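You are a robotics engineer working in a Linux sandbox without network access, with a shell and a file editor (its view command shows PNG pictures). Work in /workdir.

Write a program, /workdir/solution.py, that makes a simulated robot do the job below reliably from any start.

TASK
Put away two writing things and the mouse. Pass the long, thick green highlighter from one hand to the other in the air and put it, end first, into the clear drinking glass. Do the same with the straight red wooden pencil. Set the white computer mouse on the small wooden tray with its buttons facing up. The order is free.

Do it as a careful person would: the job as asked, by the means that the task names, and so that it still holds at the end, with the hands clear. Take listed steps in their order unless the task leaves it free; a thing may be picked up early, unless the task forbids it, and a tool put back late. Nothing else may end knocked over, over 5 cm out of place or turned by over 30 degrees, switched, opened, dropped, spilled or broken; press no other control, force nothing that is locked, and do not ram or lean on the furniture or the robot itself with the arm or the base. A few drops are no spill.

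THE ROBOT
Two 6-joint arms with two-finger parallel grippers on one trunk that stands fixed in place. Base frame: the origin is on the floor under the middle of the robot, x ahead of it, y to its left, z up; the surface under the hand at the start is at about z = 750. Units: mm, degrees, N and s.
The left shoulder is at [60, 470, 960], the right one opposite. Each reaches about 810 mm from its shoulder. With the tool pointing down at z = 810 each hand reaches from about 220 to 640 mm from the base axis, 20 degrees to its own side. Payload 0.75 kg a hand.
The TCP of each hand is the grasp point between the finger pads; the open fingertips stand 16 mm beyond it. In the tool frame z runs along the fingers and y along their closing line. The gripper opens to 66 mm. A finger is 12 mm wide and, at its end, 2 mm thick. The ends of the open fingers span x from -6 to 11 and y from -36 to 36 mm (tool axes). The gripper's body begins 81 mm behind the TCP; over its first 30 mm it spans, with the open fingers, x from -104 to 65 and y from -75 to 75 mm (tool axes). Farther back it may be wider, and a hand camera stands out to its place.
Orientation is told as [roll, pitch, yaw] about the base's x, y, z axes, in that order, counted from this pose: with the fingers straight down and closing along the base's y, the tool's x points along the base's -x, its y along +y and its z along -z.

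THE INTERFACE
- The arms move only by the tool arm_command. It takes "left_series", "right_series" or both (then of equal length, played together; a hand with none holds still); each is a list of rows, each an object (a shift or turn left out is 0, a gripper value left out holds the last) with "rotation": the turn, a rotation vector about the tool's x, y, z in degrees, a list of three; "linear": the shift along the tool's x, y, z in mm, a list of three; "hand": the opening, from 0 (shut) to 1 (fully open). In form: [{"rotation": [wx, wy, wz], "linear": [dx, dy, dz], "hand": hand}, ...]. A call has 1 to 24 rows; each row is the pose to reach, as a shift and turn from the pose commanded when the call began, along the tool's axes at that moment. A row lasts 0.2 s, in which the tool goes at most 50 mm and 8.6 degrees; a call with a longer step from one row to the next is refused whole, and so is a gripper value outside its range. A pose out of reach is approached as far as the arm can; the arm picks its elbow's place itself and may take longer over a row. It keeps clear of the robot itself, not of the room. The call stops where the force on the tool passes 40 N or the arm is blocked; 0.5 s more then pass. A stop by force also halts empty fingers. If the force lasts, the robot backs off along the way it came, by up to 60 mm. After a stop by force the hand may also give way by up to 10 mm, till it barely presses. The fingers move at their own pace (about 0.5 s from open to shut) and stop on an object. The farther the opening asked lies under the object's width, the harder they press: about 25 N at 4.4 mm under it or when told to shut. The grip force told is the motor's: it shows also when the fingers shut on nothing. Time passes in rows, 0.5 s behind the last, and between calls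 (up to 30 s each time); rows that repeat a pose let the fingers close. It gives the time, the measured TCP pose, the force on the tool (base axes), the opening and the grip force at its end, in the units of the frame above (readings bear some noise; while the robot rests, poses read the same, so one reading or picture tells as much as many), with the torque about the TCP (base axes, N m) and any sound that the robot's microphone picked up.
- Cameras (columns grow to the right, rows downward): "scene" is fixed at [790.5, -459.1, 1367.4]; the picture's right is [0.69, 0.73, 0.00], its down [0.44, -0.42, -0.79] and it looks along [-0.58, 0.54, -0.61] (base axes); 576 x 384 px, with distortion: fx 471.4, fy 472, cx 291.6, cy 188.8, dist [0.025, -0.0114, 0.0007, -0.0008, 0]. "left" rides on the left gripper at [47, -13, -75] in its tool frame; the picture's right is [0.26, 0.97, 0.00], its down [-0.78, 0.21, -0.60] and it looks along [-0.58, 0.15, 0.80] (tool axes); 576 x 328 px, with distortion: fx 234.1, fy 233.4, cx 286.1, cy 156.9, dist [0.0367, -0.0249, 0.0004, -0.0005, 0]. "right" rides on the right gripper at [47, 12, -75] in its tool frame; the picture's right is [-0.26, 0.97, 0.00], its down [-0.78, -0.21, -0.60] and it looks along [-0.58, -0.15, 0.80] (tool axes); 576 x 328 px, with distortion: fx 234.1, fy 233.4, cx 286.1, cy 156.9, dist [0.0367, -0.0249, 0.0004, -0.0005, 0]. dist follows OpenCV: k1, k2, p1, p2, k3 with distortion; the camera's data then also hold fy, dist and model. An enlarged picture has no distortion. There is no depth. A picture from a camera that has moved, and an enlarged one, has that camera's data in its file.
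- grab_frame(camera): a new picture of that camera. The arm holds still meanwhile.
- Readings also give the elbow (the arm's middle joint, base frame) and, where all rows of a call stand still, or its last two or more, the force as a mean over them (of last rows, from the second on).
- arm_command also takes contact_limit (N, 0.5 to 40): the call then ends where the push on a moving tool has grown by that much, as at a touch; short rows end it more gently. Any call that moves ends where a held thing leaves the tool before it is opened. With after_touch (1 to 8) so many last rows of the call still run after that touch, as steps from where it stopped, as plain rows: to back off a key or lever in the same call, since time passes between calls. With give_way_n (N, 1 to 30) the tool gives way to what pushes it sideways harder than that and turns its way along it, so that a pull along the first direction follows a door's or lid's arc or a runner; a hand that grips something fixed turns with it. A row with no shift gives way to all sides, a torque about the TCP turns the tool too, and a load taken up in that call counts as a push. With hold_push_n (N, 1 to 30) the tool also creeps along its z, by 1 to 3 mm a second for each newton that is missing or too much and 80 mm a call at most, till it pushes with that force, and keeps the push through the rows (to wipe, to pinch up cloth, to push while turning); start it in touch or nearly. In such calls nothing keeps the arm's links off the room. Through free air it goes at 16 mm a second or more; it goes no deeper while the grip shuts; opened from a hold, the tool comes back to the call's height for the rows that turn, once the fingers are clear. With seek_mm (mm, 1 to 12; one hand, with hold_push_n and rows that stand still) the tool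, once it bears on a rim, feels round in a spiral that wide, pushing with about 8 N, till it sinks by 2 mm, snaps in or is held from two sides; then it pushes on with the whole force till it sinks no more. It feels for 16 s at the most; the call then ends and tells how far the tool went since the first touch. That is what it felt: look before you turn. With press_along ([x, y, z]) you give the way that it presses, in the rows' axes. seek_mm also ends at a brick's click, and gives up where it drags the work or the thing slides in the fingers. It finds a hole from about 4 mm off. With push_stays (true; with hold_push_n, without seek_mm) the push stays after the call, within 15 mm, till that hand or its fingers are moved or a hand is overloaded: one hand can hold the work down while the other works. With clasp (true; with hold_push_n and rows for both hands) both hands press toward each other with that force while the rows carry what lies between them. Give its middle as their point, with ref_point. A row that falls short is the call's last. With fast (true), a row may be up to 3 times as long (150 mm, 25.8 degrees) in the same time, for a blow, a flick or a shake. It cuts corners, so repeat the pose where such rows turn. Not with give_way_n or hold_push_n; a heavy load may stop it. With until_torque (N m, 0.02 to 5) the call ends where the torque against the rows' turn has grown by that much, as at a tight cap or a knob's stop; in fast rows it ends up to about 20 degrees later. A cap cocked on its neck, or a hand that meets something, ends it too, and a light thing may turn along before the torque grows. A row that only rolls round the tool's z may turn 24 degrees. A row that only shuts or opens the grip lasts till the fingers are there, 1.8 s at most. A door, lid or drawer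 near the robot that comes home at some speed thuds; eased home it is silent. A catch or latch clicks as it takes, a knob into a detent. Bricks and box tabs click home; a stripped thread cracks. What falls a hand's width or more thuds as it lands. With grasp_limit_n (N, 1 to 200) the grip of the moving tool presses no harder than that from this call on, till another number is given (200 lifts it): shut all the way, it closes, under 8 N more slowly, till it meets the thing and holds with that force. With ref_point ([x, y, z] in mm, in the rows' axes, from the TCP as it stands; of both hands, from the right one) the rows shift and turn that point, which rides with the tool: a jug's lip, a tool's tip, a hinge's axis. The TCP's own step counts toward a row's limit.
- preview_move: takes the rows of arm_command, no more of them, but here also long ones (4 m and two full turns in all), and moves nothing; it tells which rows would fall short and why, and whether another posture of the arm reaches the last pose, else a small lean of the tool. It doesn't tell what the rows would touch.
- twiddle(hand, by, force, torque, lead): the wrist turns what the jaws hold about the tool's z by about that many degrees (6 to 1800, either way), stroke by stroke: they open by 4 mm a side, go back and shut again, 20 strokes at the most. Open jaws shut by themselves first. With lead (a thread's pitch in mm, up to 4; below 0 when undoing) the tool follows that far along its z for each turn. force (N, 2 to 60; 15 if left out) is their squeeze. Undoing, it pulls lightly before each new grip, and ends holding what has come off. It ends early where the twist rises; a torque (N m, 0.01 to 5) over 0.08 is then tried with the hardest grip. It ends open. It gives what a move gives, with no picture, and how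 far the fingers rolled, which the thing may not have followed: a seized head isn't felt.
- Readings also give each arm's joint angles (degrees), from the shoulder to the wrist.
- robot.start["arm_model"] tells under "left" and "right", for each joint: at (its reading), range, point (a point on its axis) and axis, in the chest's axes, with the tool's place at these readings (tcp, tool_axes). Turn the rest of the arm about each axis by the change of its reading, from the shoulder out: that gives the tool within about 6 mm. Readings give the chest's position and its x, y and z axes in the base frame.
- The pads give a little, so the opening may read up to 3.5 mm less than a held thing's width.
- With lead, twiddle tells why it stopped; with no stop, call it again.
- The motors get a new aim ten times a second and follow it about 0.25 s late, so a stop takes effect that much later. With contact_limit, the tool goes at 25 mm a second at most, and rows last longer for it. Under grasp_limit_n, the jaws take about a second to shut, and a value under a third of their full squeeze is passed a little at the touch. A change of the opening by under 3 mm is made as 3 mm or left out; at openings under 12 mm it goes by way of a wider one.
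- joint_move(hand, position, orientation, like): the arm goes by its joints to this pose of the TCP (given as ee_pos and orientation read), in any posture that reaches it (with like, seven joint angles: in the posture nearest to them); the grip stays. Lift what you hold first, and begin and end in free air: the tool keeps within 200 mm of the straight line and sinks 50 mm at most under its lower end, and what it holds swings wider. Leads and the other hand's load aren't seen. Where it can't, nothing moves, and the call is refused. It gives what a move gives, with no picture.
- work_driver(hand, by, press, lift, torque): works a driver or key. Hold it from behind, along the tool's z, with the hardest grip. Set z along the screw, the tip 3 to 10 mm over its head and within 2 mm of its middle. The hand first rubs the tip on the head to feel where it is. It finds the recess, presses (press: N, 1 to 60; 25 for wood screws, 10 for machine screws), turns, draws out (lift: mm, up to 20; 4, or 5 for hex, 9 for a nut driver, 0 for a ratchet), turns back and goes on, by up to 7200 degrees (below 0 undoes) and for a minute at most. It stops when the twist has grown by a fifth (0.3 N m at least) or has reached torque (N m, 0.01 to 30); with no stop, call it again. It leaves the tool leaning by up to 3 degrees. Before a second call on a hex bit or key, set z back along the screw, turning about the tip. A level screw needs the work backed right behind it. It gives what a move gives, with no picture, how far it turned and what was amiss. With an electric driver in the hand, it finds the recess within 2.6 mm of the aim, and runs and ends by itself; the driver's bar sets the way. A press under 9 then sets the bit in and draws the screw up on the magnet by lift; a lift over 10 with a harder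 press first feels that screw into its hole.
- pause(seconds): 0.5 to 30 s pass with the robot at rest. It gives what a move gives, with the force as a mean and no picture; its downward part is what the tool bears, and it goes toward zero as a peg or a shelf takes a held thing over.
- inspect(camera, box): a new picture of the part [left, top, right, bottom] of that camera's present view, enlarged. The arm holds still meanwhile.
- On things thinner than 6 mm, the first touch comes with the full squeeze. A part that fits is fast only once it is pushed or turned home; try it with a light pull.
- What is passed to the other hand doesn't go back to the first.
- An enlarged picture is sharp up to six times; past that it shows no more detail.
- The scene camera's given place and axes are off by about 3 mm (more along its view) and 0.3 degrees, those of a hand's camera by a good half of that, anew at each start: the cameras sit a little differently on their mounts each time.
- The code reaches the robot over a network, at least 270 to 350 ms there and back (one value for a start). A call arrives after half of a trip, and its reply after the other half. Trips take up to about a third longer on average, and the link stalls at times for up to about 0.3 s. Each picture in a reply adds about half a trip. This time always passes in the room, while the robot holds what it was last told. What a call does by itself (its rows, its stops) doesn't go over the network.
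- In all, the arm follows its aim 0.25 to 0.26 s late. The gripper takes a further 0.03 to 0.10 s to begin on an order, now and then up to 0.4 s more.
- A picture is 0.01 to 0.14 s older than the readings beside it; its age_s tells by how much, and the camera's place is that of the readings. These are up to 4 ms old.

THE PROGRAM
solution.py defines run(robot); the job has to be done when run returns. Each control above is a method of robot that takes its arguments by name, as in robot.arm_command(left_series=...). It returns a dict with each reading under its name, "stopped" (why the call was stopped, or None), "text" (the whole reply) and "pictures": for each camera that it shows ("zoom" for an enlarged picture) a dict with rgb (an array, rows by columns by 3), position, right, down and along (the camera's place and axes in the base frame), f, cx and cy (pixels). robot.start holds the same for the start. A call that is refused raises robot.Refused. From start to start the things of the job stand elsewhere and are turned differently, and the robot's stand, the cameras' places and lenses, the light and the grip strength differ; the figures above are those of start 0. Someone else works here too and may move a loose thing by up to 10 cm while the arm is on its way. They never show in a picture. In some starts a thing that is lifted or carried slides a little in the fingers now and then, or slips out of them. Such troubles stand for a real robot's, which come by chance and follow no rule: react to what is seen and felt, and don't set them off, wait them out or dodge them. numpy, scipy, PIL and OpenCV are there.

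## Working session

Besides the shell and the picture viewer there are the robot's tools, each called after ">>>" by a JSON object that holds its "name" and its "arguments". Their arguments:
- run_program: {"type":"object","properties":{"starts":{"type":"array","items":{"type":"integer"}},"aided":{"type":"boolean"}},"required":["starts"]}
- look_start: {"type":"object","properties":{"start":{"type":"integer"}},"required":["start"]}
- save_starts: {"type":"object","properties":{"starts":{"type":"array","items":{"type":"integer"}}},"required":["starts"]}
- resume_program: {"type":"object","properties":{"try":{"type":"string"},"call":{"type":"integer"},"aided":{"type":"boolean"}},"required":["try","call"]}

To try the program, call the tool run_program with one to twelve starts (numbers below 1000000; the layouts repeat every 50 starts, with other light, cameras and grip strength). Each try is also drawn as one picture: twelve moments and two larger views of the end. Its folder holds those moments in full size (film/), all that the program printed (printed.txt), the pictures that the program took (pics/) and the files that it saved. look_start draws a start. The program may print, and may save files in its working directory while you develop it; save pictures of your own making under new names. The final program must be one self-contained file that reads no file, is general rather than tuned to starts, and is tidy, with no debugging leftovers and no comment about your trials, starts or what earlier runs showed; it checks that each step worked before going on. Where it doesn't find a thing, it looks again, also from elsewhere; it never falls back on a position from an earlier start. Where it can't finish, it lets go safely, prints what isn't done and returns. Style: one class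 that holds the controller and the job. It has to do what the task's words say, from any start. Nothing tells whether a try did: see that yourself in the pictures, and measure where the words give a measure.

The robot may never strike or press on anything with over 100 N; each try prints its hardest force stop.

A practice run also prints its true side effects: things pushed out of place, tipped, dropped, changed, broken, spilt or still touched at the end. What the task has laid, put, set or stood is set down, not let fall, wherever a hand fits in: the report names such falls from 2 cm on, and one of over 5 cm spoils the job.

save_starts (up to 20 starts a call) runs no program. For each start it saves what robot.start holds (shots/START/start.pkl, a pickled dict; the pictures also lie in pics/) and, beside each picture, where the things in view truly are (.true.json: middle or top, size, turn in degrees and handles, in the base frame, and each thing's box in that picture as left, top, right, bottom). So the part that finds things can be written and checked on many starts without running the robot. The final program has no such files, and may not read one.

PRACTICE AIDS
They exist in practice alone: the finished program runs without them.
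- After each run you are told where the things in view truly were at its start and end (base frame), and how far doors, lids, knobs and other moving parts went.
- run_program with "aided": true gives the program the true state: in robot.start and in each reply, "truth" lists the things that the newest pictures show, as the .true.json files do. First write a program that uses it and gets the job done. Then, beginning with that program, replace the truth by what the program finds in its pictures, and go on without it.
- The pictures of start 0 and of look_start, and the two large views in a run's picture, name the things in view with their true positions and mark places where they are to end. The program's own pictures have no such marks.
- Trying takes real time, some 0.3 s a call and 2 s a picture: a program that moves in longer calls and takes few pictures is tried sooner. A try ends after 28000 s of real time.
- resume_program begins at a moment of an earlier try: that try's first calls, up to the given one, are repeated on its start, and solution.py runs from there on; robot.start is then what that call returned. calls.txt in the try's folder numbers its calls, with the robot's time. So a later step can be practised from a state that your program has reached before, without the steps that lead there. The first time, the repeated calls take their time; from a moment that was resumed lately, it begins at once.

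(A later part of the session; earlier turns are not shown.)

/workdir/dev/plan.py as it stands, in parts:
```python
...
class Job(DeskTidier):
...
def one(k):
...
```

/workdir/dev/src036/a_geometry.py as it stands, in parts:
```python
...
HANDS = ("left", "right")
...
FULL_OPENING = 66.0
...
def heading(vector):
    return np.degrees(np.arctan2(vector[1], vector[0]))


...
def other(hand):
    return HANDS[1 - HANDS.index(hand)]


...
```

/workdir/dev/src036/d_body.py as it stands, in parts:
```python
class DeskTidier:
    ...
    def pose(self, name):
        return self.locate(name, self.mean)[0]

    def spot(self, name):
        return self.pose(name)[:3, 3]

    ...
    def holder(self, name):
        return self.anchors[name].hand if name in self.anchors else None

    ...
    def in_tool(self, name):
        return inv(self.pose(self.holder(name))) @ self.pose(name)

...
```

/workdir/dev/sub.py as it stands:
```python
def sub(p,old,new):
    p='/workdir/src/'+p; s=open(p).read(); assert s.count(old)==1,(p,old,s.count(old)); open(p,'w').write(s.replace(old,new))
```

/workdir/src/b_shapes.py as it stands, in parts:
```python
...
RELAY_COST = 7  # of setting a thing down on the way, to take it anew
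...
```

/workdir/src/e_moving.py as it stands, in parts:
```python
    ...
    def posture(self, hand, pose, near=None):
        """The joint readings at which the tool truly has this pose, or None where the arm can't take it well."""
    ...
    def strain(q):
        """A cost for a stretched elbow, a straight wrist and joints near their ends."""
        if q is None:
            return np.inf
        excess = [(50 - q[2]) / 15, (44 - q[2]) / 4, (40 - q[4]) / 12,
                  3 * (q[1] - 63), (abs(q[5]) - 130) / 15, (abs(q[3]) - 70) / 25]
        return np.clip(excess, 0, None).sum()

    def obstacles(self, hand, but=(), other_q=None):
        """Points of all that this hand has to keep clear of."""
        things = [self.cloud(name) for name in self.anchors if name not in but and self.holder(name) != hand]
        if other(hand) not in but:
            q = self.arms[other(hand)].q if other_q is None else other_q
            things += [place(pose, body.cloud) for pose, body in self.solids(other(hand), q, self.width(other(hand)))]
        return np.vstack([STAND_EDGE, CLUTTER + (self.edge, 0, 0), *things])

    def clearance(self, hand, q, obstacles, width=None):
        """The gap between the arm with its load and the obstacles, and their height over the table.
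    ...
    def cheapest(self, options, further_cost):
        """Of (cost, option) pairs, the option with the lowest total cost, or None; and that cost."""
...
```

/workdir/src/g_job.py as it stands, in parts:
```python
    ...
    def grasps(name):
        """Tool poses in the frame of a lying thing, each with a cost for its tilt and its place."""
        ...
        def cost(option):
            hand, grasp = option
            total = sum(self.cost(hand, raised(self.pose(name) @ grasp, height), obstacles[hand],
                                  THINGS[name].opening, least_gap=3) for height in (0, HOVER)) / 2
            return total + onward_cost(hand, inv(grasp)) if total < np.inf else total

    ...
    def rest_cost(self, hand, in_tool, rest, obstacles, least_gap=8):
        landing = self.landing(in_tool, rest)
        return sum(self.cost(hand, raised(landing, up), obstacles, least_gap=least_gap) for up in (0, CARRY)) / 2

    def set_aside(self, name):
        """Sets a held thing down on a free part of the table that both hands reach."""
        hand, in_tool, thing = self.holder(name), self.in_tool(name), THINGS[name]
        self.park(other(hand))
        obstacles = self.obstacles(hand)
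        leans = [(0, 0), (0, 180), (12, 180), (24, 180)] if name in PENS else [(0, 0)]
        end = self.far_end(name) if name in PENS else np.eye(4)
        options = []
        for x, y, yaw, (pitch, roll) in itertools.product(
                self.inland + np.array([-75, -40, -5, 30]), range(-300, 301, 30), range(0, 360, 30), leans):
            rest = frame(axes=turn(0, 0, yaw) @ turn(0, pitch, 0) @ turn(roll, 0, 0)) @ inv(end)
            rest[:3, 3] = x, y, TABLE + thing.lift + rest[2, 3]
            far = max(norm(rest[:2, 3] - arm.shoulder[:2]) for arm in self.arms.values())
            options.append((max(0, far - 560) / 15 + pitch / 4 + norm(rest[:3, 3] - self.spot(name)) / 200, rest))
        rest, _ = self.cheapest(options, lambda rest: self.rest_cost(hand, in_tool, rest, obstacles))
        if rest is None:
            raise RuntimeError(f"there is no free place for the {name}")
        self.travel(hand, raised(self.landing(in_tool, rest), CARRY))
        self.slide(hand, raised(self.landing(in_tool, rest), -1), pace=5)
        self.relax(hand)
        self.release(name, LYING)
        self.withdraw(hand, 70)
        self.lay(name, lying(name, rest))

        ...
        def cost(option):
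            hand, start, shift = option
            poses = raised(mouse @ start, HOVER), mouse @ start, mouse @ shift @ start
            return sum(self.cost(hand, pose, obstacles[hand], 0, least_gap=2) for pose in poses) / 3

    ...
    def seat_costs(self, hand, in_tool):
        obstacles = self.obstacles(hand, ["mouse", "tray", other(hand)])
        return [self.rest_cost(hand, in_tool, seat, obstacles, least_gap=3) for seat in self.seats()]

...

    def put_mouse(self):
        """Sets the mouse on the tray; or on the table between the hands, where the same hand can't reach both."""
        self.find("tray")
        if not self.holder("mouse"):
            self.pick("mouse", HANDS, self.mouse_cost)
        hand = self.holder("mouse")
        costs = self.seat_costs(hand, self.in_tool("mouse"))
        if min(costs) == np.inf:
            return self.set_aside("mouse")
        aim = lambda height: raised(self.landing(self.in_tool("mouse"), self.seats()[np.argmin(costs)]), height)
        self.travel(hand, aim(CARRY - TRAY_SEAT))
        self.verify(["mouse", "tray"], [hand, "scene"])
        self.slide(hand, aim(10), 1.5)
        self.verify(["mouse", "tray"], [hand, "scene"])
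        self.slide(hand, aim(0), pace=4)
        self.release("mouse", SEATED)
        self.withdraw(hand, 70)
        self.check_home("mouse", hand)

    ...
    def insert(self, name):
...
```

```bash
cd /workdir && time TIGHT="pencil highlighter" OFF=1.2 python3 dev/plan.py 200 260 | grep -v "^[0-9]*  \['aside mouse'\]" | cut -c1-560;  time TIGHT="tray" OFF=1.2 python3 dev/plan.py 300 350 | grep -v "^[0-9]*  \['aside mouse'\]" | cut -c1-560
```

```text
254  [] mouse z 152 x 51 cpu 16 {'highlighter': [388, 120, -56], 'pencil': [241, 210, 112], 'mouse': [417, -83, 157], 'tray': [268, -304, 113], 'glass': [367, -182, -40]} 200
60 done 60 high 1 aside 2 cpu 4.516666666666667
301  ['aside mouse', 'aside mouse', 'aside mouse', 'aside mouse'] mouse z 152 x 45 cpu 34 {'highlighter': [416, 239, -122], 'pencil': [282, 343, -21], 'mouse': [441, 30, 96], 'tray': [259, -190, 76], 'glass': [347, -26, 35]} 200
50 done 50 high 1 aside 6 cpu 4.38
real	2m26.767s
user	4m42.683s
sys	0m0.681s

real	1m58.104s
user	3m47.288s
sys	0m0.516s
```

```bash
cd /workdir && cat > /tmp/one.py <<'E'
import sys,os
k=int(sys.argv[1]); sys.argv=sys.argv[:1]
src=open('dev/plan.py').read().split("if __name__")[0]
exec(src)
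_p=Job.pick
def pick(s,n,hands,c):
    _p(s,n,hands,c); h=s.holder(n)
    if n=='mouse': print('pick',h,s.spot(n),round(heading(s.pose(n)[:3,0])),s.in_tool(n)[:3,3],s.in_tool(n)[:3,0].round(2).tolist(),'seat',np.array(s.seat_costs(h,s.in_tool(n))),'best seat',[round(min(min(s.seat_costs(hh,inv(g)))+t for t,g in s.grasps(n)),1) for hh in HANDS],file=sys.stderr)
Job.pick=pick
print(one(k))
E
TIGHT="mouse" OFF=1.2 python3 /tmp/one.py 148; TIGHT="tray" OFF=1.2 python3 /tmp/one.py 301
```

```text
(148, ['All three things are put away.'], ['aside mouse', 'aside mouse', 'aside mouse', 'aside mouse', 'aside mouse'], 38, 44, 9, {'highlighter': [472, 171, -40], 'pencil': [336, 233, -156], 'mouse': [244, 32, 111], 'tray': [358, -123, -177], 'glass': [447, 54, -158]}, 200)
(301, ['All three things are put away.'], ['aside mouse', 'aside mouse', 'aside mouse', 'aside mouse'], 152, 45, 35, {'highlighter': [416, 239, -122], 'pencil': [282, 343, -21], 'mouse': [441, 30, 96], 'tray': [259, -190, 76], 'glass': [347, -26, 35]}, 200)pick left [244.5  31.7 786. ] 111 [ 7.4  0.  15.3] [0.98, -0.0, 0.17] seat [inf inf] best seat [inf, np.float64(0.0)]
pick left [281.  30. 786.] 90 [ 7.   0.  13.5] [1.0, -0.0, -0.0] seat [inf inf] best seat [inf, np.float64(0.0)]
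pick left [281.  30. 786.] 90 [ 7.   0.  13.5] [1.0, -0.0, -0.0] seat [inf inf] best seat [inf, np.float64(0.0)]
pick left [281.  30. 786.] 90 [ 7.   0.  13.5] [1.0, -0.0, -0.0] seat [inf inf] best seat [inf, np.float64(0.0)]
pick left [281.  30. 786.] 90 [ 7.   0.  13.5] [1.0, -0.0, -0.0] seat [inf inf] best seat [inf, np.float64(0.0)]
pick right [281.  30. 786.] 120 [ 7.6  0.  17.4] [0.93, -0.0, 0.36] seat [ 0. inf] best seat [inf, np.float64(0.6)]
pick left [440.5  30.3 786. ] 96 [ 5.8  0.  14.5] [0.93, 0.0, -0.36] seat [inf inf] best seat [np.float64(12.8), np.float64(0.5)]
pick left [281.  60. 786.] 60 [ 0.9 -0.  15.5] [-0.85, -0.0, -0.53] seat [inf inf] best seat [inf, np.float64(0.5)]
pick left [281.  60. 786.] 60 [ 0.9 -0.  15.5] [-0.85, -0.0, -0.53] seat [inf inf] best seat [inf, np.float64(0.5)]
pick left [281.  60. 786.] 60 [ 5.1  0.  15.5] [0.85, 0.0, -0.53] seat [inf inf] best seat [np.float64(12.8), np.float64(0.5)]
pick right [281.  90. 786.] 60 [-1.4  0.  15.3] [-0.98, -0.0, 0.17] seat [2.3 2.8] best seat [np.float64(12.8), np.float64(0.4)]
```

```bash
cd /workdir && cat >> /tmp/one.py <<'E'
E
python3 - <<'E'
s=open('/tmp/one.py').read()
s=s.replace("def pick(s,n,hands,c):\n","""def pick(s,n,hands,c):
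    if n=='mouse':
        for hh in HANDS:
            ob=s.obstacles(hh,[n,other(hh)]); rows=[]
            for t,g in s.grasps(n):
                P=s.pose(n)@g; q=s.posture(hh,P)
                if q is not None: rows.append((round(t+s.cost(hh,P,ob,66,3),1),round(t,1),round(s.strain(q),1),s.clearance(hh,q,ob,66).round().tolist(),q.round().tolist()))
            print('   ',hh,s.mean[s.slots[hh,'joints']],[tuple(map(lambda v: v if isinstance(v,list) else float(v),r)) for r in sorted(rows)[:2]],file=sys.stderr)
""")
open('/tmp/one.py','w').write(s)
E
TIGHT="mouse" OFF=1.2 python3 /tmp/one.py 148 2>&1 | head -7; TIGHT="tray" OFF=1.2 python3 /tmp/one.py 301 2>&1 | head -7
```

```text
    left [ 0.3 -0.8  2.2  1.7  0.3 -3.7] [(3.1, 0.6, 0.0, [6.0, -0.0], [67.0, 49.0, 71.0, -2.0, 69.0, 3.0]), (3.2, 1.3, 0.0, [9.0, -0.0], [67.0, 58.0, 53.0, -2.0, 88.0, 3.0])]
    right [-2.9 -2.7 -1.  -1.  -2.2  6.6] [(inf, 0.0, 0.0, [-30.0, -0.0], [73.0, 53.0, 69.0, 1.0, 64.0, -48.0]), (inf, 0.0, 0.1, [-32.0, -0.0], [72.0, 52.0, 71.0, 1.0, 63.0, 131.0])]
pick left [244.5  31.7 786. ] 111 [ 7.4  0.  15.3] [0.98, -0.0, 0.17] seat [inf inf] best seat [inf, np.float64(0.0)]
    left [ 0.3 -0.8  2.2  1.7  0.3 -3.7] [(0.0, 0.0, 0.0, [28.0, -0.0], [63.0, 45.0, 78.0, -2.0, 55.0, -23.0]), (0.6, 0.6, 0.0, [28.0, 0.0], [61.0, 40.0, 89.0, 5.0, 41.0, -30.0])]
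    right [-2.9 -2.7 -1.  -1.  -2.2  6.6] [(inf, 0.0, 0.0, [-9.0, -0.0], [69.0, 55.0, 64.0, 1.0, 67.0, -31.0]), (inf, 0.0, 1.3, [-9.0, -0.0], [69.0, 54.0, 66.0, 1.0, 66.0, 149.0])]
pick left [281.  30. 786.] 90 [ 7.   0.  13.5] [1.0, -0.0, -0.0] seat [inf inf] best seat [inf, np.float64(0.0)]
    left [ 0.3 -0.8  2.2  1.7  0.3 -3.7] [(0.0, 0.0, 0.0, [28.0, -0.0], [63.0, 45.0, 78.0, -2.0, 55.0, -23.0]), (0.6, 0.6, 0.0, [28.0, 0.0], [61.0, 40.0, 89.0, 5.0, 41.0, -30.0])]
    left [ 0.6 -1.5 -1.8 -3.1 -0.2 -5.3] [(2.3, 1.3, 0.0, [13.0, -0.0], [44.0, 51.0, 73.0, 22.0, 44.0, -46.0]), (2.5, 1.3, 0.2, [13.0, -0.0], [44.0, 51.0, 75.0, 23.0, 43.0, 133.0])]
    right [ 0.8 -0.5 -0.1 -2.3 -0.7 -0.9] [(inf, 1.3, 0.0, [-10.0, -0.0], [46.0, 60.0, 51.0, 21.0, 57.0, 123.0]), (inf, 1.3, 0.1, [-9.0, -0.0], [47.0, 61.0, 49.0, 21.0, 58.0, -56.0])]
pick left [440.5  30.3 786. ] 96 [ 5.8  0.  14.5] [0.93, 0.0, -0.36] seat [inf inf] best seat [np.float64(12.8), np.float64(0.5)]
    left [ 0.6 -1.5 -1.8 -3.1 -0.2 -5.3] [(2.0, 2.0, 0.0, [19.0, -0.0], [48.0, 38.0, 105.0, 53.0, 41.0, -105.0]), (2.0, 2.0, 0.0, [20.0, -0.0], [47.0, 38.0, 106.0, 54.0, 41.0, 74.0])]
    right [ 0.8 -0.5 -0.1 -2.3 -0.7 -0.9] [(inf, 0.0, 0.1, [1.0, -0.0], [67.0, 60.0, 49.0, 2.0, 72.0, 8.0]), (inf, 0.6, 0.0, [-3.0, -0.0], [67.0, 51.0, 67.0, 1.0, 53.0, 10.0])]
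pick left [281.  60. 786.] 60 [ 0.9 -0.  15.5] [-0.85, -0.0, -0.53] seat [inf inf] best seat [inf, np.float64(0.5)]
    left [ 0.6 -1.5 -1.8 -3.1 -0.2 -5.3] [(2.0, 2.0, 0.0, [19.0, -0.0], [48.0, 38.0, 105.0, 53.0, 41.0, -105.0]), (2.0, 2.0, 0.0, [20.0, -0.0], [47.0, 38.0, 106.0, 54.0, 41.0, 74.0])]
```

```bash
cd /workdir && python3 - <<'E'
import sys; sys.path.insert(0,'dev')
from sub import sub
sub('g_job.py','''        rest, _ = self.cheapest(options, lambda rest: self.rest_cost(hand, in_tool, rest, obstacles))
        if rest is None:
''','''
        def cost(rest):
            total = self.rest_cost(hand, in_tool, rest, obstacles)
            return total + self.relay_cost(other(hand), rest) if name == "mouse" and total < np.inf else total

        rest, _ = self.cheapest(options, cost)
        if rest is None:
''')
sub('g_job.py','''    def put_mouse(self):
''','''    def relay_cost(self, hand, rest):
        """How hard it will be for this hand to take the mouse from a place where the other sets it down."""
        obstacles = self.obstacles(hand, ["mouse", other(hand)])
        plain = [grasp for tilt, grasp in self.grasps("mouse") if tilt < 1.5]
        return min(RELAY_COST, *(self.cost(hand, rest @ grasp, obstacles, FULL_OPENING) for grasp in plain))

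    def put_mouse(self):
''')
E
./build.sh; awk 'length>120' src/*.py; TIGHT="mouse" OFF=1.2 python3 /tmp/one.py 148 2>&1 | grep -v '^   '; TIGHT="tray" OFF=1.2 python3 /tmp/one.py 301 2>&1 | grep -v '^   '; time python3 dev/plan.py 0 40 | cut -c1-330; time OFF=1.2 python3 dev/plan.py 400 520 | grep -v "^[0-9]*  \['aside mouse'\] mouse z [34][0-9] x" | cut -c1-460
```

```text
pick left [244.5  31.7 786. ] 111 [ 7.4  0.  15.3] [0.98, -0.0, 0.17] seat [inf inf] best seat [inf, np.float64(0.0)]
pick right [281.  -0. 786.] 150 [ 7.4  0.  15.3] [0.98, -0.0, 0.17] seat [0.  0.1] best seat [inf, np.float64(0.0)]
(148, ['All three things are put away.'], ['aside mouse'], 38, 44, 7, {'highlighter': [472, 171, -40], 'pencil': [336, 233, -156], 'mouse': [244, 32, 111], 'tray': [358, -123, -177], 'glass': [447, 54, -158]}, 200)
pick left [440.5  30.3 786. ] 96 [ 5.8  0.  14.5] [0.93, 0.0, -0.36] seat [inf inf] best seat [np.float64(12.8), np.float64(0.5)]
pick right [281.  90. 786.] 30 [-1.4  0.  15.3] [-0.98, -0.0, 0.17] seat [2.3 2.8] best seat [np.float64(12.8), np.float64(0.4)]
(301, ['All three things are put away.'], ['aside mouse'], 154, 45, 23, {'highlighter': [416, 239, -122], 'pencil': [282, 343, -21], 'mouse': [441, 30, 96], 'tray': [259, -190, 76], 'glass': [347, -26, 35]}, 200)
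2  ['aside mouse'] mouse z 38 x 91 cpu 4  250.0
1  ['aside mouse'] mouse z 47 x 26 cpu 9  250.0
13  ['aside mouse'] mouse z 38 x 39 cpu 4  300
27  ['aside mouse'] mouse z 38 x 73 cpu 5  300.0
38  ['push'] mouse z 36 x 80 cpu 6  200.0
40 done 40 high 0 aside 5 cpu 3.975
438  [] mouse z 126 x 82 cpu 14 {'highlighter': [442, 229, 28], 'pencil': [422, 129, 174], 'mouse': [424, -16, 113], 'tray': [382, -237, -10], 'glass': [433, -128, 158]} 300
456  [] mouse z 158 x 106 cpu 16 {'highlighter': [422, 259, 170], 'pencil': [323, 124, -36], 'mouse': [478, 57, 21], 'tray': [367, -239, 17], 'glass': [481, -73, -49]} 250
120 done 120 high 2 aside 7 cpu 4.291666666666667
real	1m25.468s
user	2m43.773s
sys	0m0.440s

real	4m37.263s
user	8m54.727s
sys	0m1.160s
```

```bash
cd /workdir && rm -rf dev/src044 && cp -r src dev/src044 && python3 - <<'E'
import sys; sys.argv=sys.argv[:1]
exec(open('dev/plan.py').read().split("if __name__")[0])
for k,(L,o) in enumerate(R):
    m=min((v[0],n) for n,v in L.items())
    if m[0]<300: print(k,None if o is None else 250+o[0],{n[:4]:np.round(v).astype(int).tolist() for n,v in L.items() if v[0]<310})
E
ls runs | sed 's/.*start//' | sort -n | uniq | tr '\n' ' '
```

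```text
4 250.0 {'mous': [299, 16, 158]}
11 250.0 {'penc': [291, 179, 101]}
16 250.0 {'penc': [295, 133, 91], 'mous': [282, -77, -72]}
17 250.0 {'penc': [285, 257, -84]}
20 250.0 {'penc': [277, 283, 104]}
21 250.0 {'mous': [291, -14, 103]}
24 200.0 {'penc': [249, 202, -135], 'mous': [266, -76, -81], 'tray': [263, -221, -28]}
33 200.0 {'penc': [299, 260, -80], 'mous': [280, -28, 196]}
36 200.0 {'penc': [297, 288, 6], 'mous': [262, 5, 4]}
38 200.0 {'penc': [309, 106, 106], 'mous': [226, 31, 83], 'tray': [287, -134, 2]}
0 1 2 3 4 5 6 7 8 9 10 11 12 13 14 15 16 17 18 19 20 21 22 23 24 25 26 27 28 29 30 31 32 33 34 35 36 37 38 39 50 52 53 54 55 56 59 63 68 69 70 71 72 74 75 76 78 79 88 107 108 110 111 112 115 116 117 123 124 126 127 138 152 154 157 168 170 171 177 188 201 203 210 216 218 220 224 228 238 288 300 301 302 305 306 308 309 312 313 314 317 318 319 322 323 325 326 351 353 354 357 360 361 365 366 370 374 378 379 401 402 403 404 407 409 411 413 415 416 418 419 422 424 425 426 427 428 503 524 
```

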